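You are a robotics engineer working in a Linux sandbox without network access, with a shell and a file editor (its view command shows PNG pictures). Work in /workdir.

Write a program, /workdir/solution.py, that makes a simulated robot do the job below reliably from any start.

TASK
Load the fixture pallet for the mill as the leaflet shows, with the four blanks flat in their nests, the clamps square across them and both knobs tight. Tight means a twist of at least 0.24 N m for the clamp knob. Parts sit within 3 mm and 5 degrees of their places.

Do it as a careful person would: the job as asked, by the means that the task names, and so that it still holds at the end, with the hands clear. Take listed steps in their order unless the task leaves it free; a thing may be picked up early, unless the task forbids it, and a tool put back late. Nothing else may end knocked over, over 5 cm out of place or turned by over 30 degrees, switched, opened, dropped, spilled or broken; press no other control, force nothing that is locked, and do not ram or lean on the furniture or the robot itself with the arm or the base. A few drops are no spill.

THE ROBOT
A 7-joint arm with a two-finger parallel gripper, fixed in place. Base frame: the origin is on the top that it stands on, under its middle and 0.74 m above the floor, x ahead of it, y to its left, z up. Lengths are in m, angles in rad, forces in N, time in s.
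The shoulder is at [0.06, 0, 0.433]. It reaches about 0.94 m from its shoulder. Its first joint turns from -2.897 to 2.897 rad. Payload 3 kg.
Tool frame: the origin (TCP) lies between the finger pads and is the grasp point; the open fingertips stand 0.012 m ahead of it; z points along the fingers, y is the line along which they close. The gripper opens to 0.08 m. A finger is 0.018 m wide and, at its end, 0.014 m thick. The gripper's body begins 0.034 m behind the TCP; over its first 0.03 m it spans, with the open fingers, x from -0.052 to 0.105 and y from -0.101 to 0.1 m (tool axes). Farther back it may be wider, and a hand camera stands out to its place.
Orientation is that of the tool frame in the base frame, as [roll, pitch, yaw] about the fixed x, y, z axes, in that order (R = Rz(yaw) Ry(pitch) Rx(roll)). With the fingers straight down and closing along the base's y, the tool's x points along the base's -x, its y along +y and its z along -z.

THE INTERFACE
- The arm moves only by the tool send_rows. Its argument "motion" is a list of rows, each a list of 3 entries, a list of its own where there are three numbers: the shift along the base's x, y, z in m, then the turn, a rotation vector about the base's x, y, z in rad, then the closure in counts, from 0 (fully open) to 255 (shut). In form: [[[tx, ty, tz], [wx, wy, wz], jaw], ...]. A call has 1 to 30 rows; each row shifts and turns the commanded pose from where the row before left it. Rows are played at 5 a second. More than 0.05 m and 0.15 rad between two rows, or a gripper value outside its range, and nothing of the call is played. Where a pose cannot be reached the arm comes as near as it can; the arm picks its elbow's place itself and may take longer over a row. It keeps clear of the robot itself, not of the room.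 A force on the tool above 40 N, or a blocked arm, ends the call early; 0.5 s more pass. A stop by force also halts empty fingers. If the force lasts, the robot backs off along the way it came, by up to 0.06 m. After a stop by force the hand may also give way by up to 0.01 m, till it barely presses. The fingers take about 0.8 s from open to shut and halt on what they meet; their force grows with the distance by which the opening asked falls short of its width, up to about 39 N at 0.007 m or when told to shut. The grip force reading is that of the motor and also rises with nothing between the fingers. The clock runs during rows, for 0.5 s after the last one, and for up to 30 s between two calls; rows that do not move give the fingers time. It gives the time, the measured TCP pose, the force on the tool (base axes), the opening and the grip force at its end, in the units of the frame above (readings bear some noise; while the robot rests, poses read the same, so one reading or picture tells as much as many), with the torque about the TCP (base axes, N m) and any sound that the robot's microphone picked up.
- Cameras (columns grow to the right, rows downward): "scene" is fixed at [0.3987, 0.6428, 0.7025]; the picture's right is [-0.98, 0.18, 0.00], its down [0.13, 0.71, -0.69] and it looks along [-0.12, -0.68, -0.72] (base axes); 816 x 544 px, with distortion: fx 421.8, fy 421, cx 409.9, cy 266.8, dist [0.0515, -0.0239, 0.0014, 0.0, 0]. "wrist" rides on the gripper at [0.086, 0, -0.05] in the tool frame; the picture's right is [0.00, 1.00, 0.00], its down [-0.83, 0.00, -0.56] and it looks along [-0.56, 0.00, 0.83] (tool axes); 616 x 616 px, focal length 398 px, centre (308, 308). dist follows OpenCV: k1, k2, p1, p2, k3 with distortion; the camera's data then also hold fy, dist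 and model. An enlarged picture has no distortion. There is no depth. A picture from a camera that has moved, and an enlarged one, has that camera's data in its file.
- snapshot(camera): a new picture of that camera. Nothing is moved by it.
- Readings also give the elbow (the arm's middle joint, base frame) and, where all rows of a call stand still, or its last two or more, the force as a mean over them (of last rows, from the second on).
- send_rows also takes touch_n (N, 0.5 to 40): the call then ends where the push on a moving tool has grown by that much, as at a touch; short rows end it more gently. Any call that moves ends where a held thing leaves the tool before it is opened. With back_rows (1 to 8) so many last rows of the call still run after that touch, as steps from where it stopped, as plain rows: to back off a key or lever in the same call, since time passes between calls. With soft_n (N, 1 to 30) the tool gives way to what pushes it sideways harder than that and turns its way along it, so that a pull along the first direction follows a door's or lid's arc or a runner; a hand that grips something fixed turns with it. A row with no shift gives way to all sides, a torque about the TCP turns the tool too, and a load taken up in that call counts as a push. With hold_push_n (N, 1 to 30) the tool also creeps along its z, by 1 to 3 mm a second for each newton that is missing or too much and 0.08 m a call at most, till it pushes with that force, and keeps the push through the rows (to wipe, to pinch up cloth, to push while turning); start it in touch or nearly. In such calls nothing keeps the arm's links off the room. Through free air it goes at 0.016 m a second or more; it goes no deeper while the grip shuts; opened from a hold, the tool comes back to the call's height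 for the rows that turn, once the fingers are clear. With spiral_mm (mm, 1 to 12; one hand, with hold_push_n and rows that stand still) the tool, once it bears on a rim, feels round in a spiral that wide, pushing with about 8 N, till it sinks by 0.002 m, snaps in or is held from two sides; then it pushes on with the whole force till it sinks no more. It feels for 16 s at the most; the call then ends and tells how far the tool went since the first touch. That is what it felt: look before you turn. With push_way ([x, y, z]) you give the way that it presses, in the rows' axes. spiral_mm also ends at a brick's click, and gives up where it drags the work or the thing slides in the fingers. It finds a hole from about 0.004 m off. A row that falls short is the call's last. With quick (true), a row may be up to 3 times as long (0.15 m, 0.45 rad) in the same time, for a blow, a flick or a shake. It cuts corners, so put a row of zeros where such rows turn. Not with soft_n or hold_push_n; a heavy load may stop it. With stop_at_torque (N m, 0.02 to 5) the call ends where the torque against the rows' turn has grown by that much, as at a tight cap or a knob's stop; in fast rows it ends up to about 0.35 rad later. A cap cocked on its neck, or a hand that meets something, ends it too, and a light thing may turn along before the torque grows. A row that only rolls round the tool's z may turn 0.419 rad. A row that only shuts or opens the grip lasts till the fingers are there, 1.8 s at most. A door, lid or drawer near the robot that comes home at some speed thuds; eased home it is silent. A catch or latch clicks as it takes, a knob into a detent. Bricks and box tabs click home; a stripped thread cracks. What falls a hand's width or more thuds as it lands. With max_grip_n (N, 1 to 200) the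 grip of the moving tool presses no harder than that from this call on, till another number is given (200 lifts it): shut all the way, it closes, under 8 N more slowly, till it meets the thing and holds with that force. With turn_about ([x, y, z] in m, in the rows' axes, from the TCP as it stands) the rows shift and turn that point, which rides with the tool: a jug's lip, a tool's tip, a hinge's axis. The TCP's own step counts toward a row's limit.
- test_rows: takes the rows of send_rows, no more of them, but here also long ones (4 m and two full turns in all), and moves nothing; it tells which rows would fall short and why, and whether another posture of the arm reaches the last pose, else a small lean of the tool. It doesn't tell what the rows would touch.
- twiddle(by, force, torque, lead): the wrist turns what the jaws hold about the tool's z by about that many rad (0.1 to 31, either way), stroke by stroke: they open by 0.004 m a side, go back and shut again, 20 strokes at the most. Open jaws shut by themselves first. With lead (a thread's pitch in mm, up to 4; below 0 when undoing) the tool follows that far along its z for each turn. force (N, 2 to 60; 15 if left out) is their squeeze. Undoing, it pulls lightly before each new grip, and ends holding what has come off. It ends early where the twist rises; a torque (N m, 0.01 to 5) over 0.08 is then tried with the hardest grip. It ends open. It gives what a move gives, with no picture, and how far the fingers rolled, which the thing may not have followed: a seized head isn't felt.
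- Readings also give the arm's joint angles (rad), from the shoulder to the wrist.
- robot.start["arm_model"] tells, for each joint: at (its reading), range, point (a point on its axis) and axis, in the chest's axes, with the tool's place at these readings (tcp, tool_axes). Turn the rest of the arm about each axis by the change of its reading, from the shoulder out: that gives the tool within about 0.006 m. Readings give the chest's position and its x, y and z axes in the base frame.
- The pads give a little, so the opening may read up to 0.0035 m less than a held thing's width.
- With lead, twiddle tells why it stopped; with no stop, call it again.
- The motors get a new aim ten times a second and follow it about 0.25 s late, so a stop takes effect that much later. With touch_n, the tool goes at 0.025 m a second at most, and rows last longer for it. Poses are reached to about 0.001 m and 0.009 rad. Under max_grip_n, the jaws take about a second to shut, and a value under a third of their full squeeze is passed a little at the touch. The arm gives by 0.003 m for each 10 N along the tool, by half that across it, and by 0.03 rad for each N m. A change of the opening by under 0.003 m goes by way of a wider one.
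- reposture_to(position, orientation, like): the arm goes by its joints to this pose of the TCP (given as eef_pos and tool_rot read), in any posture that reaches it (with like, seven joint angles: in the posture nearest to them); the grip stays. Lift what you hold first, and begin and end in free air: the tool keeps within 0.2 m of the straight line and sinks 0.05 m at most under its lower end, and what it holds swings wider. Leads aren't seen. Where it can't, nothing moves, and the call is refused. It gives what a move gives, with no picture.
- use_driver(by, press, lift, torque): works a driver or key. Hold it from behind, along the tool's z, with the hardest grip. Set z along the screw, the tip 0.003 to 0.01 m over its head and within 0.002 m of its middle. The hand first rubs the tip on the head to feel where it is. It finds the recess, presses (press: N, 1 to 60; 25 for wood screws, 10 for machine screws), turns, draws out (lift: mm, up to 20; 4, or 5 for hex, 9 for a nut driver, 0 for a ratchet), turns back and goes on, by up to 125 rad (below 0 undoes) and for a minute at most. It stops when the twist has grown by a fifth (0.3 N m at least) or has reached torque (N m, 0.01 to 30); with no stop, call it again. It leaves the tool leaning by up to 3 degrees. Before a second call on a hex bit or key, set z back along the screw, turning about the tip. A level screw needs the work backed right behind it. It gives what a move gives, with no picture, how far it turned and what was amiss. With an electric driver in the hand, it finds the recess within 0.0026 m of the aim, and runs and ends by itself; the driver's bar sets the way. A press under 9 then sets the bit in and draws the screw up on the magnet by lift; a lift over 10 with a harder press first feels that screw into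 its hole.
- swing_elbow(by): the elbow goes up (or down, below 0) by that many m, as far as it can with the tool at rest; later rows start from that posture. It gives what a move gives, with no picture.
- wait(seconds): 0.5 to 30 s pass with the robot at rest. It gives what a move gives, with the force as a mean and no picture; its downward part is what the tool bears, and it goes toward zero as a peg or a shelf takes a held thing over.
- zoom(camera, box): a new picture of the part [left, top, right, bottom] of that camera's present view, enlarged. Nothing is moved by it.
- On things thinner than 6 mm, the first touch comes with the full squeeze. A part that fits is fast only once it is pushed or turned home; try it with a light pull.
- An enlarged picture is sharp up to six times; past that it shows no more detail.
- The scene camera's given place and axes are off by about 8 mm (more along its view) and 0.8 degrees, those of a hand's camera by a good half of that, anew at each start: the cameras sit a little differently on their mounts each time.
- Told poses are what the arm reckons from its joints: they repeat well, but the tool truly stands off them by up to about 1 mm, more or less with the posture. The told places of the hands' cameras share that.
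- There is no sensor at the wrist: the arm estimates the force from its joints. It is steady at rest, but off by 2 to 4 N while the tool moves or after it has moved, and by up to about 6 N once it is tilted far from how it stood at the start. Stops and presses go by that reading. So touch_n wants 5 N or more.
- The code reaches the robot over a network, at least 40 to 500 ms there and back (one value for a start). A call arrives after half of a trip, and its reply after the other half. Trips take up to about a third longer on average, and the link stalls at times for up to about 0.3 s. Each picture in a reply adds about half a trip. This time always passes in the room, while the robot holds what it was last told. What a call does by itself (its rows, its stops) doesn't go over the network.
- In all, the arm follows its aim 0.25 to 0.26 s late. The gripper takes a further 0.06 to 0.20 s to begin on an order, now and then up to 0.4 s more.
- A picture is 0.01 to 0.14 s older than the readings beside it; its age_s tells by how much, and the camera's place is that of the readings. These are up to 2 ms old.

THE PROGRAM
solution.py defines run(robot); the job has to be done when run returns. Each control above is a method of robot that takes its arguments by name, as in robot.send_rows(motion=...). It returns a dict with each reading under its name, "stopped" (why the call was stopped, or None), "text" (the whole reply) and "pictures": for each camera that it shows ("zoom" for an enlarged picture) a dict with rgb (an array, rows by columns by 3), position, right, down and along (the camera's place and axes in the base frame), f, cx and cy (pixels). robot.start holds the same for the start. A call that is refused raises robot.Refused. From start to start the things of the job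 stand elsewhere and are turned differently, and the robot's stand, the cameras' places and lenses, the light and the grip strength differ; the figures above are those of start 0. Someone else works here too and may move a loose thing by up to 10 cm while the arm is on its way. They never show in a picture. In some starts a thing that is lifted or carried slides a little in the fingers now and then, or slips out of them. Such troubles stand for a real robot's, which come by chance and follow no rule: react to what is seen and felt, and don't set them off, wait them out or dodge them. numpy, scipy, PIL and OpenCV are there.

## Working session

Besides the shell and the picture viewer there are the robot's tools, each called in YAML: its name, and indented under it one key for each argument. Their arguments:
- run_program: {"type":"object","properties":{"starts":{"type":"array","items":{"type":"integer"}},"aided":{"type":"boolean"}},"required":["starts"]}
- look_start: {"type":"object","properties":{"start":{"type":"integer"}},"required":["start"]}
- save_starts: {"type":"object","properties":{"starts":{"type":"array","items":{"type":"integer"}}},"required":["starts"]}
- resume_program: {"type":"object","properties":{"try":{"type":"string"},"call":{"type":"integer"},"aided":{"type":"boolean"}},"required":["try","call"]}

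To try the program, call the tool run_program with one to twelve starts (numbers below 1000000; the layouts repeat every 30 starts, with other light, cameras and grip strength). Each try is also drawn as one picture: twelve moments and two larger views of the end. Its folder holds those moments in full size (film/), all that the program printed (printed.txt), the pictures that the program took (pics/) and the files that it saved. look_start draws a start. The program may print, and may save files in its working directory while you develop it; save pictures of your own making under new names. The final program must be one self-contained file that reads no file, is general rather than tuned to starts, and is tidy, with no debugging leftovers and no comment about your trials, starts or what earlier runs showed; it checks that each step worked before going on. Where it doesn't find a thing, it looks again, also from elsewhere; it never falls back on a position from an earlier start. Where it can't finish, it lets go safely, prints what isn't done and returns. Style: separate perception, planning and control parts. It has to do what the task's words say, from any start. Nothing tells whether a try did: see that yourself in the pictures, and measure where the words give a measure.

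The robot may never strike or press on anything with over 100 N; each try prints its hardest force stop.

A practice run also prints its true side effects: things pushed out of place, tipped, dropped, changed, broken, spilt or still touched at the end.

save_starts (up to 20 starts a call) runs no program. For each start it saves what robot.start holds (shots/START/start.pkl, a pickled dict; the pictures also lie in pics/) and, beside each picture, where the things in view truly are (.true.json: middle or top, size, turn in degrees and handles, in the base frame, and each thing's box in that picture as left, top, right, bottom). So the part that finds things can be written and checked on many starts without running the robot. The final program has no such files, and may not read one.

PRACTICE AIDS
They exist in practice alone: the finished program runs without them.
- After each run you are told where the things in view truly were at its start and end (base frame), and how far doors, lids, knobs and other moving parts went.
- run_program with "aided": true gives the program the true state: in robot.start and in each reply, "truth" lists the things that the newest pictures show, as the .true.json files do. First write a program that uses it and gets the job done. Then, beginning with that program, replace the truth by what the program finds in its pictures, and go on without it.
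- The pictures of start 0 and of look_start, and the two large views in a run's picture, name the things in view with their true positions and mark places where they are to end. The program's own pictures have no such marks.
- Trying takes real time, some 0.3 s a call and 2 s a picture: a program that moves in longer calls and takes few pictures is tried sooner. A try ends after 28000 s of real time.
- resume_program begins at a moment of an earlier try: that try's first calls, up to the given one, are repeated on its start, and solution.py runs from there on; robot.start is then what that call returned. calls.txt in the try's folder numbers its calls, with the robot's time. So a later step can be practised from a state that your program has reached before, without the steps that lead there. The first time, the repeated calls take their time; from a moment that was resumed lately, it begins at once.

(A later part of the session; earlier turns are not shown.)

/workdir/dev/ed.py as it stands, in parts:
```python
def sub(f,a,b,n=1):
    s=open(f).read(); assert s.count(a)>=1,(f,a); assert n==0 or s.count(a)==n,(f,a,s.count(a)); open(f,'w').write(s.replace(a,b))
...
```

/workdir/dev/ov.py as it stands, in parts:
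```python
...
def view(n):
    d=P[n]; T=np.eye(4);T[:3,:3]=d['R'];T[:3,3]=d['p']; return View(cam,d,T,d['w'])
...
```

```bash
cd /workdir/dev; cat p5_job.py; for f in stock.py dbg.py drop.py collect.py dd.py ft.py ov.py sum.sh resume.sh ed.py; do echo "### $f"; cat $f; done
```

```text
# ======================================================================================
# The job: find everything, then go through the leaflet's steps
# ======================================================================================

STOCK = {RACK: 1, NEST_BAR: 2, CLAMP: 2, POST: 1, BLANK: 4, KNOB: 2, COLLAR: 2, PIN: 4}
TRIES = 10


class Job:
    def __init__(self, robot):
        self.arm, self.bench = Arm(robot), Bench()
        self.handler = Handler(self.arm, self.bench)
        self.seats = leaflet_steps()
        self.lookouts = []      # points that, seen from above, cover the bench
        self.doubt = None       # where a part went missing

    # ---- finding things

    def survey(self):
        """Finds the pallet, calibrates the camera on it, and finds the leaflet and the parts."""
        arm, bench, handler = self.arm, self.bench, self.handler
        arm.glide([at_height(arm.aim, 0.42)])
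        views, sightings = [], []
        for bearings in ((25, -10, -45), (-80,), (60, 95)):
            points = [bench_point(bearing * DEG, 0.45) for bearing in bearings]
            self.lookouts += points
            views += [handler.look_down_on(point, 0.56) for point in points]
            arm.camera.learn_mat(views)
            sightings = [(fit, view) for view in views for fit in find_parts(view, PALLET, 0, view.eye[:2, 3], 0.4)]
            if sightings:
                break
        else:
            raise Setback('the pallet was not found')
        pallet = max(sightings, key=lambda sighting: sighting[0].support)[0].pose
        bench.pallet = max(alike(pallet, np.pi), key=lambda pose: pose[:2, 0] @ (pose[:2, 3] - SHOULDER[:2]))
        views.append(handler.look_down_on(bench.pallet[:3, 3], 0.5))
        bench.leaflet = find_leaflet(views, bench.pallet)
        close = []
        for x, distance, heading, tilt in ((0, 0.3, 0, -34), (-0.07, 0.22, 0, 5), (0.06, 0.25, 80, 0),
                                           (0.08, 0.24, -80, 0), (-0.08, 0.24, -80, -15)):
            handler.travel(viewpoint(apply(bench.pallet, (x, 0, 0.02)), distance,
                                     yaw_of(bench.pallet) + heading * DEG, tilt * DEG))
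            close.append(arm.look())
        bench.pallet, misfit = calibrate(arm.camera, close + [views[-1]] + [view for _, view in sightings], bench.pallet)
        if misfit > 1.0:
            raise Setback('the pictures of the pallet do not agree')
        bench.leaflet = find_leaflet(views, bench.pallet)
        ends = [apply(bench.pallet, (x, 0, 0)) for x in (-0.3, 0.3)]
        self.lookouts += ends
        self.take_stock(views + [handler.look_down_on(point, 0.42) for point in ends])

    def take_stock(self, views):
        """Forgets the loose things that the pictures do not bear out, and adds those that they show."""
        bench = self.bench
        for thing in list(bench.things):
            seeing = [view for view in views if view.frames(thing.kind, thing.pose)]
            if seeing and not thing.fitted and all(
                    fit_level(view, thing.kind, thing.pose, 2, bench.boxes(but=thing)).support < SEEN for view in seeing):
                bench.things.remove(thing)
        for kind, count in STOCK.items():
            def wanted():
                return sum(thing.kind is kind for thing in bench.things) < count

            for pose in self.sightings(kind, views) if wanted() else ():
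                if wanted() and not bench.taken(kind, pose):
                    bench.things.append(Thing(kind, pose))

    def sightings(self, kind, views):
        """The poses at which the pictures show a kind, the surest first."""
        if kind is PIN:
            for rack in self.bench.loose(RACK):
                for view in [view for view in views if view.frames(RACK, rack.pose)][-1:]:
                    yield from find_pins(view, rack.pose)
        for floor, ground in ((TRAY_FLOOR, 'yellow'), (0, 'mat'))[kind is not BLANK:]:
            fits = [fit for view in views
                    for fit in find_parts(view, kind, self.bench.level + floor, view.eye[:2, 3], 0.45, ground)]
            yield from (fit.pose for fit in sorted(fits, key=lambda fit: -fit.support))

    def look_for(self, kind):
        """Looks where something went missing, and all over the bench while no loose part of the kind is known."""
        if self.doubt is not None:
            self.take_stock([self.handler.look_down_on(self.doubt, 0.36)])
            self.doubt = None
        for point in self.lookouts:
            if not self.bench.loose(kind):
                self.take_stock([self.handler.look_down_on(point, 0.42)])
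        if not self.bench.loose(kind):
            raise Setback(f'no loose {kind.name} was found')

    def recheck_pallet(self):
        bench = self.bench
        view = self.handler.look_down_on(bench.pallet[:3, 3], 0.36)
        fits = ([fit_level(view, PALLET, bench.pallet, 10)]
                + find_parts(view, PALLET, bench.level, bench.pallet[:2, 3], 0.12))
        fit = max(fits, key=lambda fit: fit.support)
        pose = min(alike(fit.pose, np.pi), key=lambda pose: abs(wrap(yaw_of(pose) - yaw_of(bench.pallet))))
        if fit.support > SEEN and apart(pose, bench.pallet) > 1 * MM:
            bench.move_pallet(pose)

    # ---- the steps

    def choose(self, moves):
        """The best of the moves that the arm can carry out, or None."""
        tried = []
        for move in moves:
            if len(tried) < 30 and not any(np.allclose(move.pick, pick) for pick in tried):
                tried.append(move.pick)
                if self.handler.way_to(standoff(move.pick), [move.pick, *retreat(move.pick)]):
                    return move
        return None

    def plan(self, seat):
        """A move that takes a part to the seat, after what it needs beforehand.

        A part that lies awkwardly is first brought to a free spot. A nest bar whose seat is so near the
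        leaflet that it has to be held by its rib is first laid down beside that seat.
        """
        bench, handler = self.bench, self.handler
        move = self.choose(ranked(move for thing in bench.loose(seat.kind) for move in moves_to_seat(bench, thing, seat)))
        if move:
            return move
        if not is_cramped(bench, seat):
            ground = handler.free_ground()
            move = self.choose(ranked(move for thing in bench.loose(seat.kind) for move in awkward_picks(bench, thing)))
            if not move:
                raise Setback(f'the {seat.kind.name} lies where the fingers cannot get at it')
            handler.pick(move)
            thing = handler.set_down(ground)
        elif seat.kind is NEST_BAR and abs(seat.y) == HOLE_Y:
            move = self.plan(replace(seat, y=0.48 * seat.y))
            handler.pick(move)
            thing = handler.put_down(move.goal)
        else:
            raise Setback(f'the hand has no room at the place of the {seat.kind.name}')
        move = self.choose(moves_to_seat(bench, thing, seat))
        if not move:
            raise Setback(f'no grip takes the {seat.kind.name} to its place')
        return move

    def is_seated(self, view, seat, thing, support=SEEN):
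        kind = seat.kind
        goal = min(alike(seat.pose(self.bench.pallet), kind.period), key=lambda pose: np.abs(pose - thing.pose).sum())
        fit = fit_pose(view, kind, goal, (4, 4, 0, 0, 0, 4 if kind.period else 0), hiders=self.bench.boxes(but=thing))
        return (fit.support > support and apart(fit.pose, goal) < 2.5 * MM
                and abs(wrap(yaw_of(fit.pose) - yaw_of(goal))) < 3.5 * DEG)

    def fell_into(self, seat):
        """Whether a part that went missing over its seat has ended in it, as seen from two sides."""
        thing = Thing(seat.kind, seat.pose(self.bench.pallet), fitted=True)
        spot = thing.pose[:3, 3]
        if self.doubt is None or seat.kind is KNOB or np.linalg.norm((self.doubt - spot)[:2]) > 0.05:
            return False
        self.arm.set_opening(0.08)
        for heading in (-35 * DEG, 35 * DEG):
            self.handler.travel(viewpoint(spot, 0.2 + seat.kind.length / 3, bearing_of(spot) + heading, 0))
            if not self.is_seated(self.arm.look(), seat, thing, 0.55):
                return False
        self.bench.things.append(thing)
        seat.thing, self.doubt = thing, None
        return True

    def fit_part(self, seat):
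        """One try at a step."""
        handler = self.handler
        if handler.held:
            handler.set_down(handler.free_ground())
            self.recheck_pallet()
        if self.fell_into(seat):
            return
        self.look_for(seat.kind)
        move = self.plan(seat)
        handler.pick(move)
        if seat.kind is KNOB:
            handler.screw_on(seat, move.goal)
        else:
            handler.insert(seat, move.goal)
            handler.release()
        thing = move.thing
        thing.pose = move.goal
        if not (self.is_seated(self.arm.look(), seat, thing)
                or self.is_seated(handler.look_down_on(move.goal[:3, 3], 0.2), seat, thing)):
            raise Missing(thing, 'is not in its place')
        thing.fitted, seat.thing = True, thing

    def complete(self, seat):
        for _ in range(TRIES):
            try:
                return self.fit_part(seat)
            except Setback as setback:
                print(f'Setback: {setback}.')
                if isinstance(setback, Missing):
                    self.bench.things.remove(setback.thing)
                    self.doubt = setback.thing.pose[:3, 3] * (1, 1, 0)
        raise Setback(f'the {seat.kind.name} could not be fitted')

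    def finish(self):
        """Lets go of anything held, takes the hand clear, and says what is not done."""
        arm, handler = self.arm, self.handler
        try:
            if handler.held:
                handler.set_down(handler.free_ground())
        except Setback:
            if handler.held:
                arm.creep(shifted(arm.aim, -(handler.held.pose[2, 3] + 5 * MM) * UP), 3 * MM, 7)
                handler.release()
        arm.glide([at_height(arm.aim, 0.22)])
        undone = Counter(seat.kind.name for seat in self.seats if not seat.thing)
        if undone:
            print('Not done: ' + ', '.join(f'{count} x {name}' for name, count in undone.items()) + '.')
        else:
            print('The pallet is loaded and both knobs are tight.')


def run(robot):
    job = Job(robot)
    try:
        job.survey()
        for seat in job.seats:
            job.complete(seat)
    except (Setback, robot.Refused) as trouble:
        print(f'Giving up: {trouble}.')
    job.finish()
### stock.py
import sys,time; sys.path.insert(0,'/workdir/dev')
from u import *
exec(''.join(open(f'/workdir/dev/{f}').read() for f in ('p1_geometry.py','p2_perception.py','p3_planning.py','p4_control.py','p5_job.py')))
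def mkviews(run,cam):
    out=[]
    for d in runpics(run):
        T=np.eye(4);T[:3,:3]=d['R'];T[:3,3]=d['p']; v=View(cam,d,T,d['w']); v.file=d['file']; out.append(v)
    return out
if __name__=='__main__':
  for run in sys.argv[1:]:
    cam=Camera(); V=mkviews(run,cam); cam.learn_mat(V[:3])
    if os.path.exists(run+'/fits.pkl'): cam.mount=pickle.load(open(run+'/fits.pkl','rb'))[-1]['mount']
    print(run,len(V))
    for kind in STOCK:
        for floor,ground in ((TRAY_FLOOR,'yellow'),(0,'mat'))[kind is not BLANK:]:
            t=time.time(); print(' ',kind.name,ground,' | '.join(' '.join('(%.0f,%.0f)%.0f,%.0f,%.0f'%(*f.pose[:2,3]*1000,f.support*100,top_share(v,kind,f.pose)*100,ground_share(v,kind,f.pose,ground)*100) for f in find_parts(v,kind,floor,v.eye[:2,3],0.45,ground)) for v in V[:4]+V[9:10]))
KINDS={k.name:k for k in list(globals().values()) if isinstance(k,Kind)}
def state(run,k):
    st=pickle.load(open(run+'/states.pkl','rb'))[k]; b=Bench()
    b.pallet=st['pallet']; b.leaflet=st['leaflet']; b.things=[Thing(KINDS[n],p,f) for n,p,f in st['things']]
    cam=Camera(); cam.mount=st['mount']; cam.mat=st['mat']
    return b,cam
def ps(p): return '(%.1f %.1f %.1f; %.1f)'%(*p[:3,3]*1000,yaw_of(p)/DEG)
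def drawbox(img,v,box,col=(255,0,255)):
    c,h=box; P=np.array(list(product(*[(-x,x) for x in h])))
    for i in range(8):
        for j in range(i):
            if bin(i^j).count('1')==1:
                pts=apply(c,np.linspace(P[i],P[j],60)); ok=apply(inverse(v.eye),pts)[:,2]>0.02
                for u,w in v.project(pts[ok]): 
                    if abs(u)<3000 and abs(w)<3000: cv2.circle(img,(int(u),int(w)),1,col,-1)
### dbg.py


# ---------------- development logging (not part of the final program) ----------------
import pickle, time, traceback
np.set_printoptions(precision=2, suppress=True, linewidth=200)
LOG=[]; FITS=[]; NPIC=[0]
import builtins
_OUT=[]
def print(*a):
    t=' '.join(str(x) for x in a); _OUT.append(t)
    if t.startswith(('Giving','Not done','The pallet is','Traceback')): builtins.print(t)
def ps(p): return '(%.1f %.1f %.1f; %.1f lean %.1f)'%(*p[:3,3]*1000,yaw_of(p)/DEG,lean_of(p)/DEG)
class Spy:
    def __init__(s,r): s._r=r; s.Refused=r.Refused; s.start=r.start; s.n=0; s.keep(r.start,'start',{})
    def keep(s,d,tag,kw):
        e={k:v for k,v in d.items() if k!='pictures'}; e['tag']=tag; e['kw']=kw; e['n']=s.n
        e['pictures']={c:{k:v for k,v in p.items() if k!='rgb'} for c,p in d.get('pictures',{}).items()}
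        LOG.append(e)
    def __getattr__(s,name):
        def f(**kw):
            d=getattr(s._r,name)(**kw); s.n+=1; s.keep(d,name,kw)
            if d.get('pictures'): NPIC[0]+=1
            if name=='test_rows':
                if d.get('would fall short'): print('      [%d] test:'%s.n,d['would fall short'][:90])
            elif 'eef_pos' in d:
                known=('t:','eef_pos','tool_rot','ft_force','moment','grip_width','finger_force','joint angles','elbow','chest','mean force','joints allow','stops so far')
                extra=[l.replace('the force on the tool changed by as much as was asked','touch').split('; the commanded pose now')[0] for l in d['text'].split('\n') if not l.startswith(known)]
                o={k:v for k,v in kw.items() if k!='motion'}
                if extra or set(o)-{'touch_n'}: print('      [%d] t%.0f'%(s.n,d['t']),name,o,np.array(d['eef_pos'])*1000,'F',d['ft_force'],'M',d['moment'],'w%.1f'%(d['grip_width']*1000),extra)
            return d
        return f
_fit_pose=fit_pose
QUIET=[0]
def fit_pose(view,kind,guess,span,slack=None,hiders=()):
    f=_fit_pose(view,kind,guess,span,slack,hiders)
    if not QUIET[0]:
        d=inverse(guess)@f.pose
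        print('    fit #%d'%view.n,kind.name,'d',d[:3,3]*1000,turn_between(np.eye(4),d)/DEG,'s%.2f n%d'%(f.support,f.samples))
        FITS.append(dict(n=view.n,kind=kind.name,guess=guess,pose=f.pose,span=span,slack=slack,hiders=list(hiders),mount=view.camera.mount,mat=view.camera.mat))
    return f
_look=Arm.look
def look(self):
    v=_look(self); v.n=NPIC[0]-1; return v
Arm.look=look
def quiet(fn):
    def g(*a,**k):
        QUIET[0]+=1
        try: return fn(*a,**k)
        finally: QUIET[0]-=1
    return g
find_parts=quiet(find_parts); _cal=quiet(calibrate)
def calibrate(camera,views,pallet):
    p,m=_cal(camera,views,pallet); d=inverse(NOMINAL_MOUNT)@camera.mount
    print('calibrated',ps(p),'misfit %.2f'%m,d[:3,3]*1000,turn_between(np.eye(4),d)*1000,len(views)); return p,m
def after(cls,name,fn):
    old=getattr(cls,name)
    def g(self,*a,**k):
        r=old(self,*a,**k); fn(self,r,*a,**k); return r
    setattr(cls,name,g)
def before(cls,name,fn):
    old=getattr(cls,name)
    def g(self,*a,**k):
        fn(self,*a,**k); return old(self,*a,**k)
    setattr(cls,name,g)
def stock(s): return ' '.join('%s(%.0f,%.0f)'%(t.kind.name.split()[-1],*t.pose[:2,3]*1000) for t in s.bench.things if not t.fitted)
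Job.take_stock=quiet(Job.take_stock)
after(Job,'take_stock',lambda s,r,v: print('stock #%d'%v[-1].n,stock(s)))
STATES={}
def dump(s,seat):
    b=s.bench; k=s.seats.index(seat)
    STATES[k]=dict(call=s.arm.robot.n,k=k,pallet=b.pallet,leaflet=b.leaflet,things=[(t.kind.name,t.pose,t.fitted) for t in b.things],mount=s.arm.camera.mount,mat=s.arm.camera.mat,lookouts=s.lookouts,jaw=s.arm.jaw)
    print('== %d'%k,seat.kind.name,seat.x,seat.y,'call',s.arm.robot.n,'cpu %.0f'%time.process_time())
before(Job,'complete',dump)
before(Handler,'pick',lambda s,m: print('  pick',ps(m.start),'hold',m.grip.hold[:3,3]*1000,'turn %.0f tilt %.0f skew %.0f open %.0f cost %.1f'%(wrist_turn(m.pick)/DEG,np.arccos(min(1,-m.pick[2,2]))/DEG,m.grip.skew/DEG,m.grip.opening*1000,m.cost),'put turn %.0f'%(wrist_turn(m.goal@m.grip.hold)/DEG) if m.goal is not None else 'RELAY'))
after(Handler,'pick',lambda s,r,m: print('    held w%.1f'%(s.arm.opening*1000),'load',s.load[:3,3]*1000,'q',s.arm.joints))
after(Handler,'height_left',lambda s,r,seat,home,goal: print('    left %.1f'%(r*1000),(s.arm.tool[:3,3]-home[:3,3])*1000))
after(Handler,'put_down',lambda s,r,g: print('    set down',ps(r.pose)))
RESUME=None
def resume(job):
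    st=RESUME; KINDS={k.name:k for k in globals().values() if isinstance(k,Kind)}; b=job.bench
    b.pallet=st['pallet']; b.leaflet=st['leaflet']; b.things=[Thing(KINDS[n],p,f) for n,p,f in st['things']]
    job.arm.camera.mount=st['mount']; job.arm.camera.mat=st['mat']; job.lookouts=st['lookouts']; job.arm.jaw=st['jaw']
    for seat in job.seats[:st['k']]: seat.thing=min((t for t in b.things if t.fitted and t.kind is seat.kind),key=lambda t: apart(t.pose,seat.pose(b.pallet)))
_survey=Job.survey; _complete=Job.complete
Job.survey=lambda s: resume(s) if RESUME else _survey(s)
Job.complete=lambda s,seat: None if seat.thing else _complete(s,seat)
_run=run
def run(robot):
    try: _run(Spy(robot))
    except Exception: print(traceback.format_exc())
    finally:
        for n,o in (('log',LOG),('fits',FITS),('states',STATES)): pickle.dump(o,open(n+'.pkl','wb'))
        print('END cpu %.0f'%time.process_time()); open('dbg.txt','w').write('\n'.join(_OUT)+'\n')
### drop.py

# ---- practice harness: lets go of the part at a random moment of the carry
import os
RNG=np.random.default_rng(int.from_bytes(os.urandom(4),'little'))
ARMED=[None]; PHASE=[None]; DROPS=[]; HANDLER=[None]
def phase(cls,name,tag):
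    old=getattr(cls,name)
    def g(self,*a,**k):
        PHASE.append(tag)
        try: return old(self,*a,**k)
        finally: PHASE.pop()
    setattr(cls,name,g)
phase(Handler,'pick','lift'); phase(Handler,'line_up','entry'); phase(Handler,'travel','travel')
_play=Arm.play
def play(self,poses,**options):
    h=HANDLER[0]
    if ARMED[0] and h.held and PHASE[-1]==ARMED[0] and (PHASE[-1]!='travel' or 'entry' in PHASE):
        k=int(RNG.integers(2 if ARMED[0]=='lift' else 0,len(poses))); ARMED[0]=None
        poses=(poses+[poses[-1]]*4)[:k+4]
        if len(poses)>30: _play(self,poses[:-20]); poses=poses[-20:]; k=16
        rows=self._rows(poses); self.set_opening(h.grip.width+7*MM)
        for r in rows[k:]: r[2]=self.jaw
        print('DROP',h.held.kind.name,PHASE[-1],k)
        self._note(self.robot.send_rows(motion=rows)); self.aim=self.tool
        return 'dropped'
    return _play(self,poses,**options)
Arm.play=play
def arm_drop(job,p):
    HANDLER[0]=job.handler; ARMED[0]=str(RNG.choice(['lift','travel','entry'],p=[0.06,0.66,0.28])) if RNG.random()<p else None
### collect.py

MODE=int(RNG.integers(4))
CHANCE=[{PIN:1,NEST_BAR:1,POST:1},{NEST_BAR:.5,POST:1,BLANK:1},{BLANK:.5,CLAMP:.7,COLLAR:1,KNOB:1},{CLAMP:.6,COLLAR:.7,KNOB:1}][MODE]
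def complete(s,seat):
    if MODE==0 and s.seats.index(seat)>6 or MODE==1 and s.seats.index(seat)>10: return
    dump(s,seat)
    for attempt in range(4):
        try:
            arm_drop(s,CHANCE.get(seat.kind,0)*(1,0.7,0.3,0)[attempt]); armed=ARMED[0]
            return s.fit_part(seat)
        except Setback as e:
            print('Setback:',e)
            if 'no loose' in str(e): return
            if isinstance(e,Missing):
                s.bench.things.remove(e.thing); s.doubt=e.thing.pose[:3,3]*(1,1,0)
                if armed and not ARMED[0]:
                    n0=len(LOG); views=s.handler.look_round(s.doubt+UP*0.02,0.33)
                    DROPS.append(dict(kind=seat.kind.name,seat=s.seats.index(seat),last=e.thing.pose,views=[v.n for v in views],pallet=s.bench.pallet,leaflet=s.bench.leaflet,phase=armed,
                        things=[(t.kind.name,t.pose,t.fitted) for t in s.bench.things],truth=[x.get('truth') for x in LOG[n0:] if x['tag']=='snapshot']))
                    pickle.dump(DROPS,open('drops.pkl','wb'))
Job.complete=complete
### dd.py
from stock import *
TN={'dowel pin':'dowel pin','nest bar':'nest bar','setting post':'setting post','blank':'bar blank','bridge clamp':'bridge clamp','thrust collar':'thrust collar','clamp knob':'clamp knob'}
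def load_drops(runs):
    """each drop with its views, bench and the truth of the dropped thing"""
    out=[]
    for run in runs:
        if not os.path.exists(run+'/drops.pkl'): continue
        _,cam=state(run,0); P=runpics(run); seen=[]
        for i,d in enumerate(pickle.load(open(run+'/drops.pkl','rb'))):
            b=Bench(); b.pallet=d['pallet']; b.leaflet=d['leaflet']; b.things=[Thing(KINDS[n],p,f) for n,p,f in d['things']]
            V=[]
            for n in d['views']:
                p=P[n]; T=np.eye(4);T[:3,:3]=p['R'];T[:3,3]=p['p']; V.append(View(cam,p,T,p['w']))
            kind=KINDS[d['kind']]
            known=[apply(t.pose,(0,0,kind.height/2)) for t in b.things if t.kind is kind]
            T=[t for tr in d['truth'] for t in (tr['things'] if isinstance(tr,dict) else tr) if t['name']==TN[d['kind']] and all(np.linalg.norm(np.array(t['centre'])-k)>0.005 for k in known)]
            new=[t for t in T if all(np.linalg.norm(np.array(t['centre'])-k)>0.003 for k in seen)] or T
            t=min(new,key=lambda t: np.linalg.norm((np.array(t['centre'])-d['last'][:3,3])[:2]),default=None)
            t2=min(T,key=lambda t: np.linalg.norm((np.array(t['centre'])-d['last'][:3,3])[:2]),default=None)
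            if t2 and np.linalg.norm((np.array(t2['centre'])-d['last'][:3,3])[:2])<0.02: t=t2
            if t: seen.append(np.array(t['centre']))
            d.update(id=run.split('/')[-1].replace('_start','.')+'.%d'%i,V=V,bench=b,K=kind,true=t,alltrue=T); out.append(d)
    return out
def crop(v,p,r,S):
    u,w=v.project(np.array([p]))[0]; h=r/v.pixel_size(np.array(p)); k=S/2/h; M=np.array([[k,0,-k*(u-h)],[0,k,-k*(w-h)]])
    return cv2.warpAffine(((v.rgb/255.)**0.8*255).astype(np.uint8),M,(S,S),flags=cv2.INTER_CUBIC),M
def sheet(ims,cols,out):
    while len(ims)%cols: ims.append(ims[0]*0)
    Image.fromarray(np.vstack([np.hstack(ims[i:i+cols]) for i in range(0,len(ims),cols)])).save(out)
def brief(d):
    t=d['true']
    return '%s %s %s '%(d['id'],d['kind'].split()[-1],d['phase'])+('z%.0f tilt %.0f moved %.0f'%(t['centre'][2]*1000,t['tilt'],np.linalg.norm((np.array(t['centre'])-d['last'][:3,3])[:2])*1000) if t else 'NOT IN VIEW')
def trivial(d):
    t=d['true']; return t and t['tilt']%180<2 and t['foot_top_z'][0]<0.001
if __name__=='__main__':
    D=load_drops(sys.argv[1:]); ims=[]
    print(len(D),'drops; flat on the mat:',[d['kind'].split()[-1] for d in D if trivial(d)])
    for d in D:
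        if trivial(d): continue
        print(brief(d)+' v%d'%len(d['V']),end=' | ')
        p=d['true']['centre'] if d['true'] else d['last'][:3,3]*(1,1,0)
        im,_=crop(d['V'][-1],p,max(0.045,d['K'].length*0.65) if d['true'] else 0.15,200); cv2.putText(im,d['id'],(3,15),0,0.5,(255,255,0),1); ims.append(im)
    sheet(ims,7,'/workdir/m0.png')
### ft.py
from dd import *
def depth_in(b,kind,pose):
    pts=apply(pose,skin(kind.boxes,6*MM)); return -clearance(pts,b.boxes(),b.level)
def run_one(d,most=8):
    b,V=d['bench'],d['V']; res=[]; t0=time.time()
    around=np.r_[d['last'][:2,3],b.level+0.022]
    for kind in [d['K']]+d['K'].toppled:
        for gi,g in enumerate(outline_guesses(V[0],kind,around,0.13,most)):
            for g2 in (alike(g,np.pi) if kind.period>np.pi else [g]):
                p=fit_freely(V,kind,g2,0.035,40*DEG)
                res.append((support_in(V,kind,p,b.boxes()),depth_in(b,kind,p),gi,kind,p))
    return res,time.time()-t0
def draw(d,kind,p,S=200,vi=-1):
    v=d['V'][vi]; im,M=crop(v,apply(p,kind.height/2*UP),max(0.035,kind.length*0.62),S); pts,_=visible_edges(v,kind,p,())
    for u,w in v.project(apply(p,pts))@M[:,:2].T+M[:,2]: cv2.circle(im,(int(u*16),int(w*16)),10,(255,0,255),-1,cv2.LINE_AA,4)
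    cv2.putText(im,d['id'],(3,15),0,0.5,(255,255,0),1); return im
if __name__=='__main__':
    D=[d for d in load_drops(sorted(glob.glob('../runs/01[6-9]*')+glob.glob('../runs/0[2-9]*'))) if d['id'] in sys.argv[1:]]; ims=[]
    for d in D:
        res,t=run_one(d); res.sort(key=lambda r:-r[0]); ok=[r for r in res if r[1]<4*MM]
        def s(r):
            c=apply(r[4],r[3].height/2*UP); e=np.linalg.norm(c-d['true']['centre'])*1000 if d['true'] else -1
            return '%.2f(g%d k%d in%.0f e%.0f l%.0f)'%(r[0],r[2],([d['K']]+d['K'].toppled).index(r[3]),r[1]*1000,e,lean_of(r[4])/DEG)
        print(brief(d),'%.0fs'%t,' '.join(s(r) for r in ok[:4]))
        if ok: ims.append(draw(d,ok[0][3],ok[0][4]))
    sheet(ims,7,'../m0.png')
### ov.py
# usage: ov.py run out cols size fitidx...   overlays logged fits (magenta) and guesses (cyan) on crops
import sys
from tu import *
run=sys.argv[1]; cols=int(sys.argv[3]); S=int(sys.argv[4])
F=pickle.load(open(run+'/fits.pkl','rb')); cam=Camera(); cam.mount=F[0]['mount']; cam.mat=F[0]['mat']
KINDS={k.name:k for k in globals().values() if isinstance(k,Kind)}
P=runpics(run)
def view(n):
    d=P[n]; T=np.eye(4);T[:3,:3]=d['R'];T[:3,3]=d['p']; return View(cam,d,T,d['w'])
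ims=[]
for a in sys.argv[5:]:
    n,name=a.split(':'); n=int(n)
    f=[x for x in F if x['n']==n and name in x['kind']][-1]; v=view(n); kind=KINDS[f['kind']]
    px=v.project(apply(f['pose'],kind.edges[:,:3])).clip(0,615); c=(px.min(0)+px.max(0))/2; h=int(max(np.ptp(px,axis=0))/2+22); k=S/(2*h)
    M=np.array([[k,0,-k*(c[0]-h)],[0,k,-k*(c[1]-h)]])
    img=cv2.warpAffine(((v.rgb/255.)**0.6*255).astype(np.uint8),M,(S,S),flags=cv2.INTER_CUBIC)
    for pose,col in ((f['guess'],(0,255,255)),(f['pose'],(255,0,255))):
        pts,_=visible_edges(v,kind,pose,f['hiders'])
        for u,w in v.project(apply(pose,pts))@M[:,:2].T+M[:,2]: cv2.circle(img,(int(u*16),int(w*16)),14,col,-1,cv2.LINE_AA,4)
    cv2.putText(img,a,(5,20),0,0.6,(255,255,0),2); ims.append(img)
while len(ims)%cols: ims.append(ims[0]*0)
Image.fromarray(np.vstack([np.hstack(ims[i:i+cols]) for i in range(0,len(ims),cols)])).save(sys.argv[2])
### sum.sh
#!/bin/bash
# short story of runs
for r in "$@"; do echo "## $r"; awk '/^== /{step=$2" "$3" "$4" call "$(NF-2)} /Setback|Giving|Not done|loaded and|Error|RELAY|spiral|slip|left the|thud|fell short/{print "  ["step"] " substr($0,1,230)}' $r/dbg.txt; done
### resume.sh
#!/bin/bash
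# resume.sh run step [extra.py]: builds a solution that continues that run at that step
cd /workdir/dev; python3 - "$1" "$2" <<'P'
import pickle,sys
st=pickle.load(open(f'/workdir/runs/{sys.argv[1]}/states.pkl','rb'))[int(sys.argv[2])]
open('/tmp/resume.py','w').write(f'\nRESUME=pickle.loads({pickle.dumps(st)!r})\n'); print('call',st['call'])
P
./build.sh dbg.py /tmp/resume.py $3
### ed.py
def sub(f,a,b,n=1):
    s=open(f).read(); assert s.count(a)>=1,(f,a); assert n==0 or s.count(a)==n,(f,a,s.count(a)); open(f,'w').write(s.replace(a,b))
def cut(f,a,b,new):
    """replace from the start of a up to (not including) b"""
    s=open(f).read(); assert s.count(a)==1,(f,a,s.count(a)); i=s.index(a); j=s.index(b,i+1) if b else len(s); open(f,'w').write(s[:i]+new+s[j:])
```

```bash
cd /workdir/dev; python3 - <<'P'
from ed import *
KK="def kkey(k): return k.name if k.upright is k else k.name+'#%d'%k.upright.toppled.index(k)\n"
sub('stock.py',"KINDS={k.name:k for k in list(globals().values()) if isinstance(k,Kind)}",KK+"KINDS={kkey(k):k for k in list(globals().values()) if isinstance(k,Kind)}")
sub('ov.py',"KINDS={k.name:k for k in globals().values() if isinstance(k,Kind)}",KK+"KINDS={kkey(k):k for k in list(globals().values()) if isinstance(k,Kind)}")
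sub('dbg.py',"KINDS={k.name:k for k in globals().values() if isinstance(k,Kind)}","KINDS={kkey(k):k for k in globals().values() if isinstance(k,Kind)}")
sub('dbg.py',"class Spy:",KK+"class Spy:")
sub('dbg.py',"things=[(t.kind.name,t.pose,t.fitted) for t in b.things]","things=[(kkey(t.kind),t.pose,t.fitted) for t in b.things]")
sub('dbg.py',"FITS.append(dict(n=view.n,kind=kind.name,","FITS.append(dict(n=view.n,kind=kkey(kind),")
sub('collect.py',"(t.kind.name,t.pose,t.fitted)","(kkey(t.kind),t.pose,t.fitted)")
P
./build.sh dbg.py; ls ../runs; python3 dd.py ../runs/016_start7 ../runs/017_start*
```

```text
001_start0
003_start0
004_start0
005_start0
006_start13
006_start2
006_start3
006_start8
007_start0
008_start0
009_start0
010_start0
011_start0
011_start1
011_start2
012_start0
012_start1
012_start3
012_start4
012_start5
012_start6
013_start0
014_start0
015_start1
015_start10
015_start11
015_start12
015_start13
015_start14
015_start4
015_start7
015_start8
015_start9
016_start7
017_start1
017_start10
017_start4
017_start8
017_start9
41 drops; flat on the mat: ['blank', 'clamp', 'post', 'clamp', 'clamp', 'collar']
016.7.0 blank travel z18 tilt 0 moved 6 v3 | 016.7.2 blank travel z41 tilt 3 moved 60 v3 | 016.7.4 collar entry z47 tilt 10 moved 2 v3 | 016.7.5 collar travel z47 tilt 10 moved 5 v3 | 016.7.6 knob entry z86 tilt 0 moved 1 v3 | 016.7.7 knob travel z86 tilt 0 moved 440 v3 | 016.7.8 knob travel z86 tilt 0 moved 138 v3 | 017.1.0 clamp travel z46 tilt 5 moved 1 v3 | 017.1.1 collar entry z58 tilt 5 moved 0 v3 | 017.1.2 collar travel z58 tilt 5 moved 7 v3 | 017.1.3 knob entry NOT IN VIEW v3 | 017.1.4 knob entry z108 tilt 0 moved 1 v3 | 017.10.0 pin entry z20 tilt 0 moved 0 v3 | 017.10.1 pin travel z19 tilt 0 moved 42 v3 | 017.10.2 pin travel z19 tilt 0 moved 2 v3 | 017.10.3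 pin travel z34 tilt 0 moved 49 v3 | 017.10.4 bar travel z30 tilt 101 moved 81 v3 | 017.10.5 bar entry z29 tilt 0 moved 1 v3 | 017.10.6 post travel z32 tilt 90 moved 80 v3 | 017.4.0 bar entry z29 tilt 0 moved 1 v3 | 017.4.2 blank travel z18 tilt 0 moved 82 v3 | 017.4.3 blank lift z18 tilt 0 moved 6 v3 | 017.4.4 blank travel z38 tilt 171 moved 50 v3 | 017.4.5 blank entry z38 tilt 0 moved 1 v3 | 017.4.6 blank travel z48 tilt 7 moved 2 v3 | 017.4.7 blank travel z32 tilt 15 moved 63 v3 | 017.8.0 clamp travel z51 tilt 0 moved 1 v3 | 017.8.4 knob travel NOT IN VIEW v3 | 017.8.5 knob travel NOT IN VIEW v3 | 017.8.6 knob travel NOT IN VIEW v3 | 017.9.0 bar travel z28 tilt 8 moved 58 v3 | 017.9.1 bar travel z46 tilt 8 moved 73 v3 | 017.9.2 blank entry z26 tilt 0 moved 2 v3 | 017.9.3 blank entry z26 tilt 0 moved 3 v3 | 017.9.4 blank entry z26 tilt 0 moved 0 v3 | 
```

run_program:
  starts: [11,12,13,14,15,16]

```text
start 11: the program ran to its end; ended at 285 s after 169 calls; force stops 0; side effects: none; picture: runs/018_start11/film.png
truly, at the start (base frame, m): nest bar middle [0.426, -0.014, 0.009], turned -44.0 degrees; nest bar middle [0.373, -0.05, 0.009], turned 133.0 degrees; bar blank middle [0.686, 0.442, 0.018], turned -140.0 degrees; bar blank middle [0.727, 0.393, 0.018], turned -140.0 degrees; bar blank middle [0.768, 0.344, 0.018], turned -140.0 degrees; bar blank middle [0.809, 0.295, 0.018], turned -140.0 degrees; dowel pin middle [0.567, 0.351, 0.019], turned -138.0 degrees; dowel pin middle [0.538, 0.324, 0.019], turned -138.0 degrees; dowel pin middle [0.508, 0.297, 0.019], turned -138.0 degrees; dowel pin middle [0.479, 0.27, 0.019], turned -138.0 degrees; setting post middle [0.429, 0.225, 0.019], turned -142.0 degrees; bridge clamp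 middle [0.242, 0.088, 0.007], turned -141.0 degrees; thrust collar middle [0.379, 0.243, 0.005], turned -168.0 degrees; bridge clamp middle [0.278, -0.073, 0.007], turned -115.0 degrees; thrust collar middle [0.333, 0.172, 0.005], turned -167.0 degrees; clamp knob middle [0.317, -0.132, 0.011], turned -119.0 degrees
truly, at the end (base frame, m): nest bar middle [0.42, 0.048, 0.009], turned -53.0 degrees; nest bar middle [0.521, 0.185, 0.029], turned 45.0 degrees; bar blank middle [0.686, 0.442, 0.018], turned -140.0 degrees; bar blank middle [0.727, 0.393, 0.018], turned -140.0 degrees; bar blank middle [0.768, 0.344, 0.018], turned -140.0 degrees; bar blank middle [0.809, 0.295, 0.018], turned -140.0 degrees; dowel pin middle [0.532, -0.009, 0.02], turned 165.0 degrees; dowel pin middle [0.716, 0.175, 0.02], turned -150.0 degrees; dowel pin middle [0.429, 0.094, 0.02], turned -148.0 degrees; setting post middle [0.429, 0.225, 0.019], turned -142.0 degrees; bridge clamp middle [0.242, 0.088, 0.007], turned -141.0 degrees; thrust collar middle [0.379, 0.243, 0.005], turned -168.0 degrees; bridge clamp middle [0.278, -0.073, 0.007], turned -115.0 degrees; thrust collar middle [0.331, 0.175, 0.005], turned -168.0 degrees; clamp knob middle [0.317, -0.132, 0.011], turned -119.0 degrees; clamp knob middle [0.369, -0.181, 0.011], turned -116.0 degrees
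Giving up: the nest bar could not be fitted.
Not done: 1 x nest bar, 1 x setting post, 4 x blank, 2 x bridge clamp, 2 x thrust collar, 2 x clamp knob.

start 12: the program ran to its end; ended at 402 s after 259 calls; force stops 0; side effects: none; picture: runs/018_start12/film.png
truly, at the start (base frame, m): nest bar middle [0.431, -0.004, 0.009], turned -46.0 degrees; nest bar middle [0.394, -0.052, 0.009], turned 131.0 degrees; bar blank middle [0.644, 0.44, 0.018], turned -130.0 degrees; bar blank middle [0.693, 0.398, 0.018], turned -130.0 degrees; bar blank middle [0.742, 0.357, 0.018], turned -130.0 degrees; bar blank middle [0.79, 0.316, 0.018], turned -130.0 degrees; dowel pin middle [0.57, 0.325, 0.019], turned -133.0 degrees; dowel pin middle [0.543, 0.296, 0.019], turned -133.0 degrees; dowel pin middle [0.516, 0.266, 0.019], turned -133.0 degrees; dowel pin middle [0.489, 0.237, 0.019], turned -133.0 degrees; setting post middle [0.404, 0.239, 0.019], turned -135.0 degrees; bridge clamp middle [0.242, 0.162, 0.007], turned -140.0 degrees; thrust collar middle [0.374, 0.199, 0.005], turned -117.0 degrees; bridge clamp middle [0.223, 0.002, 0.007], turned -115.0 degrees; thrust collar middle [0.412, 0.171, 0.005], turned -98.0 degrees; clamp knob middle [0.245, -0.073, 0.011], turned -169.0 degrees
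truly, at the end (base frame, m): nest bar middle [0.431, -0.004, 0.009], turned -46.0 degrees; nest bar middle [0.394, -0.052, 0.009], turned 131.0 degrees; bar blank middle [0.644, 0.44, 0.018], turned -130.0 degrees; bar blank middle [0.693, 0.398, 0.018], turned -130.0 degrees; bar blank middle [0.742, 0.357, 0.018], turned -130.0 degrees; bar blank middle [0.79, 0.316, 0.018], turned -130.0 degrees; dowel pin middle [0.614, 0.278, 0.02], turned -135.0 degrees; dowel pin middle [0.43, 0.093, 0.02], turned -150.0 degrees; dowel pin middle [0.553, 0.274, 0.005], turned 133.0 degrees; dowel pin middle [0.716, 0.175, 0.02], turned -150.0 degrees; setting post middle [0.404, 0.239, 0.019], turned -135.0 degrees; bridge clamp middle [0.242, 0.162, 0.007], turned -140.0 degrees; thrust collar middle [0.374, 0.199, 0.005], turned -117.0 degrees; bridge clamp middle [0.223, 0.002, 0.007], turned -115.0 degrees; thrust collar middle [0.412, 0.171, 0.005], turned -98.0 degrees; clamp knob middle [0.245, -0.073, 0.011], turned -169.0 degrees
Giving up: the dowel pin could not be fitted.
Not done: 1 x dowel pin, 2 x nest bar, 1 x setting post, 4 x blank, 2 x bridge clamp, 2 x thrust collar, 2 x clamp knob.

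start 13: the program ran to its end; ended at 1354 s after 581 calls; force stops 0; side effects: none; picture: runs/018_start13/film.png
truly, at the start (base frame, m): nest bar middle [0.446, -0.024, 0.009], turned -43.0 degrees; nest bar middle [0.357, -0.043, 0.009], turned 135.0 degrees; bar blank middle [0.721, 0.374, 0.018], turned -134.0 degrees; bar blank middle [0.767, 0.33, 0.018], turned -134.0 degrees; bar blank middle [0.813, 0.286, 0.018], turned -134.0 degrees; bar blank middle [0.859, 0.242, 0.018], turned -134.0 degrees; dowel pin middle [0.589, 0.354, 0.019], turned -168.0 degrees; dowel pin middle [0.55, 0.345, 0.019], turned -168.0 degrees; dowel pin middle [0.51, 0.337, 0.019], turned -168.0 degrees; dowel pin middle [0.471, 0.328, 0.019], turned -168.0 degrees; setting post middle [0.405, 0.234, 0.019], turned -139.0 degrees; bridge clamp middle [0.191, 0.019, 0.007], turned -152.0 degrees; thrust collar middle [0.395, 0.181, 0.005], turned -127.0 degrees; bridge clamp middle [0.262, -0.085, 0.007], turned -137.0 degrees; thrust collar middle [0.329, 0.187, 0.005], turned -155.0 degrees; clamp knob middle [0.315, -0.135, 0.011], turned -174.0 degrees
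truly, at the end (base frame, m): nest bar middle [0.521, 0.185, 0.029], turned 45.0 degrees; nest bar middle [0.624, 0.082, 0.029], turned -135.0 degrees; bar blank middle [0.503, 0.065, 0.038], turned 135.0 degrees; bar blank middle [0.544, 0.107, 0.038], turned 135.0 degrees; bar blank middle [0.6, 0.162, 0.038], turned 135.0 degrees; bar blank middle [0.642, 0.203, 0.038], turned 135.0 degrees; dowel pin middle [0.532, -0.009, 0.02], turned 134.0 degrees; dowel pin middle [0.429, 0.094, 0.02], turned 168.0 degrees; dowel pin middle [0.613, 0.277, 0.02], turned -178.0 degrees; setting post middle [0.572, 0.134, 0.031], turned -154.0 degrees; bridge clamp middle [0.525, 0.085, 0.051], turned -135.0 degrees; thrust collar middle [0.524, 0.085, 0.063], turned -82.0 degrees; bridge clamp middle [0.622, 0.183, 0.051], turned -135.0 degrees; thrust collar middle [0.622, 0.183, 0.063], turned -155.0 degrees; clamp knob middle [0.423, -0.114, 0.011], turned -159.0 degrees; clamp knob middle [0.622, 0.183, 0.079], turned -66.0 degrees
Giving up: the clamp knob could not be fitted.
Not done: 2 x clamp knob.

start 14: the program ran to its end; ended at 1190 s after 490 calls; force stops 0; side effects: none; picture: runs/018_start14/film.png
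truly, at the start (base frame, m): nest bar middle [0.398, -0.001, 0.009], turned -47.0 degrees; nest bar middle [0.381, -0.057, 0.009], turned 132.0 degrees; bar blank middle [0.739, 0.439, 0.018], turned -147.0 degrees; bar blank middle [0.774, 0.385, 0.018], turned -147.0 degrees; bar blank middle [0.809, 0.332, 0.018], turned -147.0 degrees; bar blank middle [0.843, 0.278, 0.018], turned -147.0 degrees; dowel pin middle [0.518, 0.354, 0.019], turned -137.0 degrees; dowel pin middle [0.489, 0.327, 0.019], turned -137.0 degrees; dowel pin middle [0.46, 0.3, 0.019], turned -137.0 degrees; dowel pin middle [0.43, 0.273, 0.019], turned -137.0 degrees; setting post middle [0.51, 0.272, 0.019], turned -106.0 degrees; bridge clamp middle [0.189, -0.021, 0.007], turned -172.0 degrees; thrust collar middle [0.366, 0.211, 0.005], turned -149.0 degrees; bridge clamp middle [0.278, -0.096, 0.007], turned -135.0 degrees; thrust collar middle [0.448, 0.184, 0.005], turned -138.0 degrees; clamp knob middle [0.341, -0.112, 0.011], turned -114.0 degrees
truly, at the end (base frame, m): nest bar middle [0.52, 0.186, 0.029], turned 45.0 degrees; nest bar middle [0.622, 0.083, 0.029], turned -135.0 degrees; bar blank middle [0.501, 0.065, 0.038], turned 135.0 degrees; bar blank middle [0.543, 0.106, 0.038], turned 134.0 degrees; bar blank middle [0.599, 0.163, 0.038], turned 135.0 degrees; bar blank middle [0.64, 0.204, 0.038], turned 135.0 degrees; dowel pin middle [0.612, 0.278, 0.02], turned -148.0 degrees; dowel pin middle [0.428, 0.094, 0.02], turned -167.0 degrees; dowel pin middle [0.715, 0.174, 0.02], turned -166.0 degrees; dowel pin middle [0.53, -0.008, 0.02], turned 168.0 degrees; setting post middle [0.571, 0.135, 0.031], turned -121.0 degrees; bridge clamp middle [0.522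, 0.086, 0.051], turned -135.0 degrees; thrust collar middle [0.621, 0.183, 0.063], turned -149.0 degrees; bridge clamp middle [0.62, 0.184, 0.051], turned -135.0 degrees; thrust collar middle [0.523, 0.086, 0.063], turned -48.0 degrees; clamp knob middle [0.522, 0.086, 0.079], turned -41.0 degrees
The pallet is loaded and both knobs are tight.

start 15: the program ran to its end; ended at 540 s after 407 calls; force stops 0; side effects: none; picture: runs/018_start15/film.png
truly, at the start (base frame, m): nest bar middle [0.424, -0.015, 0.009], turned -47.0 degrees; nest bar middle [0.351, -0.027, 0.009], turned 136.0 degrees; bar blank middle [0.725, 0.463, 0.018], turned -151.0 degrees; bar blank middle [0.757, 0.408, 0.018], turned -151.0 degrees; bar blank middle [0.788, 0.352, 0.018], turned -151.0 degrees; bar blank middle [0.819, 0.296, 0.018], turned -151.0 degrees; dowel pin middle [0.562, 0.337, 0.019], turned -149.0 degrees; dowel pin middle [0.528, 0.316, 0.019], turned -149.0 degrees; dowel pin middle [0.494, 0.296, 0.019], turned -149.0 degrees; dowel pin middle [0.459, 0.275, 0.019], turned -149.0 degrees; setting post middle [0.396, 0.228, 0.019], turned -165.0 degrees; bridge clamp middle [0.191, -0.001, 0.007], turned -127.0 degrees; thrust collar middle [0.393, 0.164, 0.005], turned -129.0 degrees; bridge clamp middle [0.22, -0.059, 0.007], turned -128.0 degrees; thrust collar middle [0.354, 0.137, 0.005], turned -143.0 degrees; clamp knob middle [0.289, -0.074, 0.011], turned -142.0 degrees
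truly, at the end (base frame, m): nest bar middle [0.521, 0.186, 0.029], turned 45.0 degrees; nest bar middle [0.624, 0.083, 0.029], turned -135.0 degrees; bar blank middle [0.6, 0.163, 0.038], turned 135.0 degrees; bar blank middle [0.503, 0.066, 0.038], turned 135.0 degrees; bar blank middle [0.544, 0.106, 0.038], turned 135.0 degrees; bar blank middle [0.641, 0.204, 0.038], turned 135.0 degrees; dowel pin middle [0.429, 0.094, 0.02], turned -165.0 degrees; dowel pin middle [0.716, 0.175, 0.02], turned -165.0 degrees; dowel pin middle [0.532, -0.009, 0.02], turned 150.0 degrees; setting post middle [0.573, 0.135, 0.031], turned -162.0 degrees; bridge clamp middle [0.191, -0.001, 0.007], turned -127.0 degrees; thrust collar middle [0.393, 0.164, 0.005], turned -129.0 degrees; bridge clamp middle [0.622, 0.183, 0.051], turned -135.0 degrees; thrust collar middle [0.354, 0.137, 0.005], turned -143.0 degrees; clamp knob middle [0.289, -0.074, 0.011], turned -142.0 degrees; clamp knob middle [0.406, -0.158, 0.011], turned -122.0 degrees
Giving up: the bridge clamp could not be fitted.
Not done: 1 x bridge clamp, 2 x thrust collar, 2 x clamp knob.

start 16: the program ran to its end; ended at 647 s after 371 calls; force stops 0; side effects: none; picture: runs/018_start16/film.png
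truly, at the start (base frame, m): nest bar middle [0.437, -0.015, 0.009], turned -50.0 degrees; nest bar middle [0.334, 0.002, 0.009], turned 137.0 degrees; bar blank middle [0.74, 0.443, 0.018], turned -146.0 degrees; bar blank middle [0.776, 0.39, 0.018], turned -146.0 degrees; bar blank middle [0.812, 0.338, 0.018], turned -146.0 degrees; bar blank middle [0.848, 0.285, 0.018], turned -146.0 degrees; dowel pin middle [0.578, 0.364, 0.019], turned -125.0 degrees; dowel pin middle [0.555, 0.331, 0.019], turned -125.0 degrees; dowel pin middle [0.532, 0.298, 0.019], turned -125.0 degrees; dowel pin middle [0.509, 0.265, 0.019], turned -125.0 degrees; setting post middle [0.43, 0.237, 0.019], turned -114.0 degrees; bridge clamp middle [0.197, -0.049, 0.007], turned -128.0 degrees; thrust collar middle [0.385, 0.216, 0.005], turned -107.0 degrees; bridge clamp middle [0.283, -0.066, 0.007], turned -134.0 degrees; thrust collar middle [0.386, 0.137, 0.005], turned -144.0 degrees; clamp knob middle [0.343, -0.111, 0.011], turned -150.0 degrees
truly, at the end (base frame, m): nest bar middle [0.521, 0.185, 0.029], turned 45.0 degrees; nest bar middle [0.624, 0.083, 0.029], turned -135.0 degrees; bar blank middle [0.503, 0.065, 0.038], turned 135.0 degrees; bar blank middle [0.545, 0.106, 0.038], turned 135.0 degrees; bar blank middle [0.601, 0.163, 0.038], turned 135.0 degrees; bar blank middle [0.805, 0.205, 0.018], turned 179.0 degrees; dowel pin middle [0.613, 0.277, 0.02], turned -135.0 degrees; dowel pin middle [0.716, 0.175, 0.02], turned -152.0 degrees; dowel pin middle [0.43, 0.094, 0.02], turned -138.0 degrees; setting post middle [0.573, 0.134, 0.031], turned -129.0 degrees; bridge clamp middle [0.197, -0.049, 0.007], turned -128.0 degrees; thrust collar middle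 [0.385, 0.216, 0.005], turned -107.0 degrees; bridge clamp middle [0.283, -0.066, 0.007], turned -134.0 degrees; thrust collar middle [0.386, 0.137, 0.005], turned -144.0 degrees; clamp knob middle [0.343, -0.111, 0.011], turned -150.0 degrees; clamp knob middle [0.407, -0.193, 0.011], turned -100.0 degrees
Giving up: the blank could not be fitted.
Not done: 1 x blank, 2 x bridge clamp, 2 x thrust collar, 2 x clamp knob.
```

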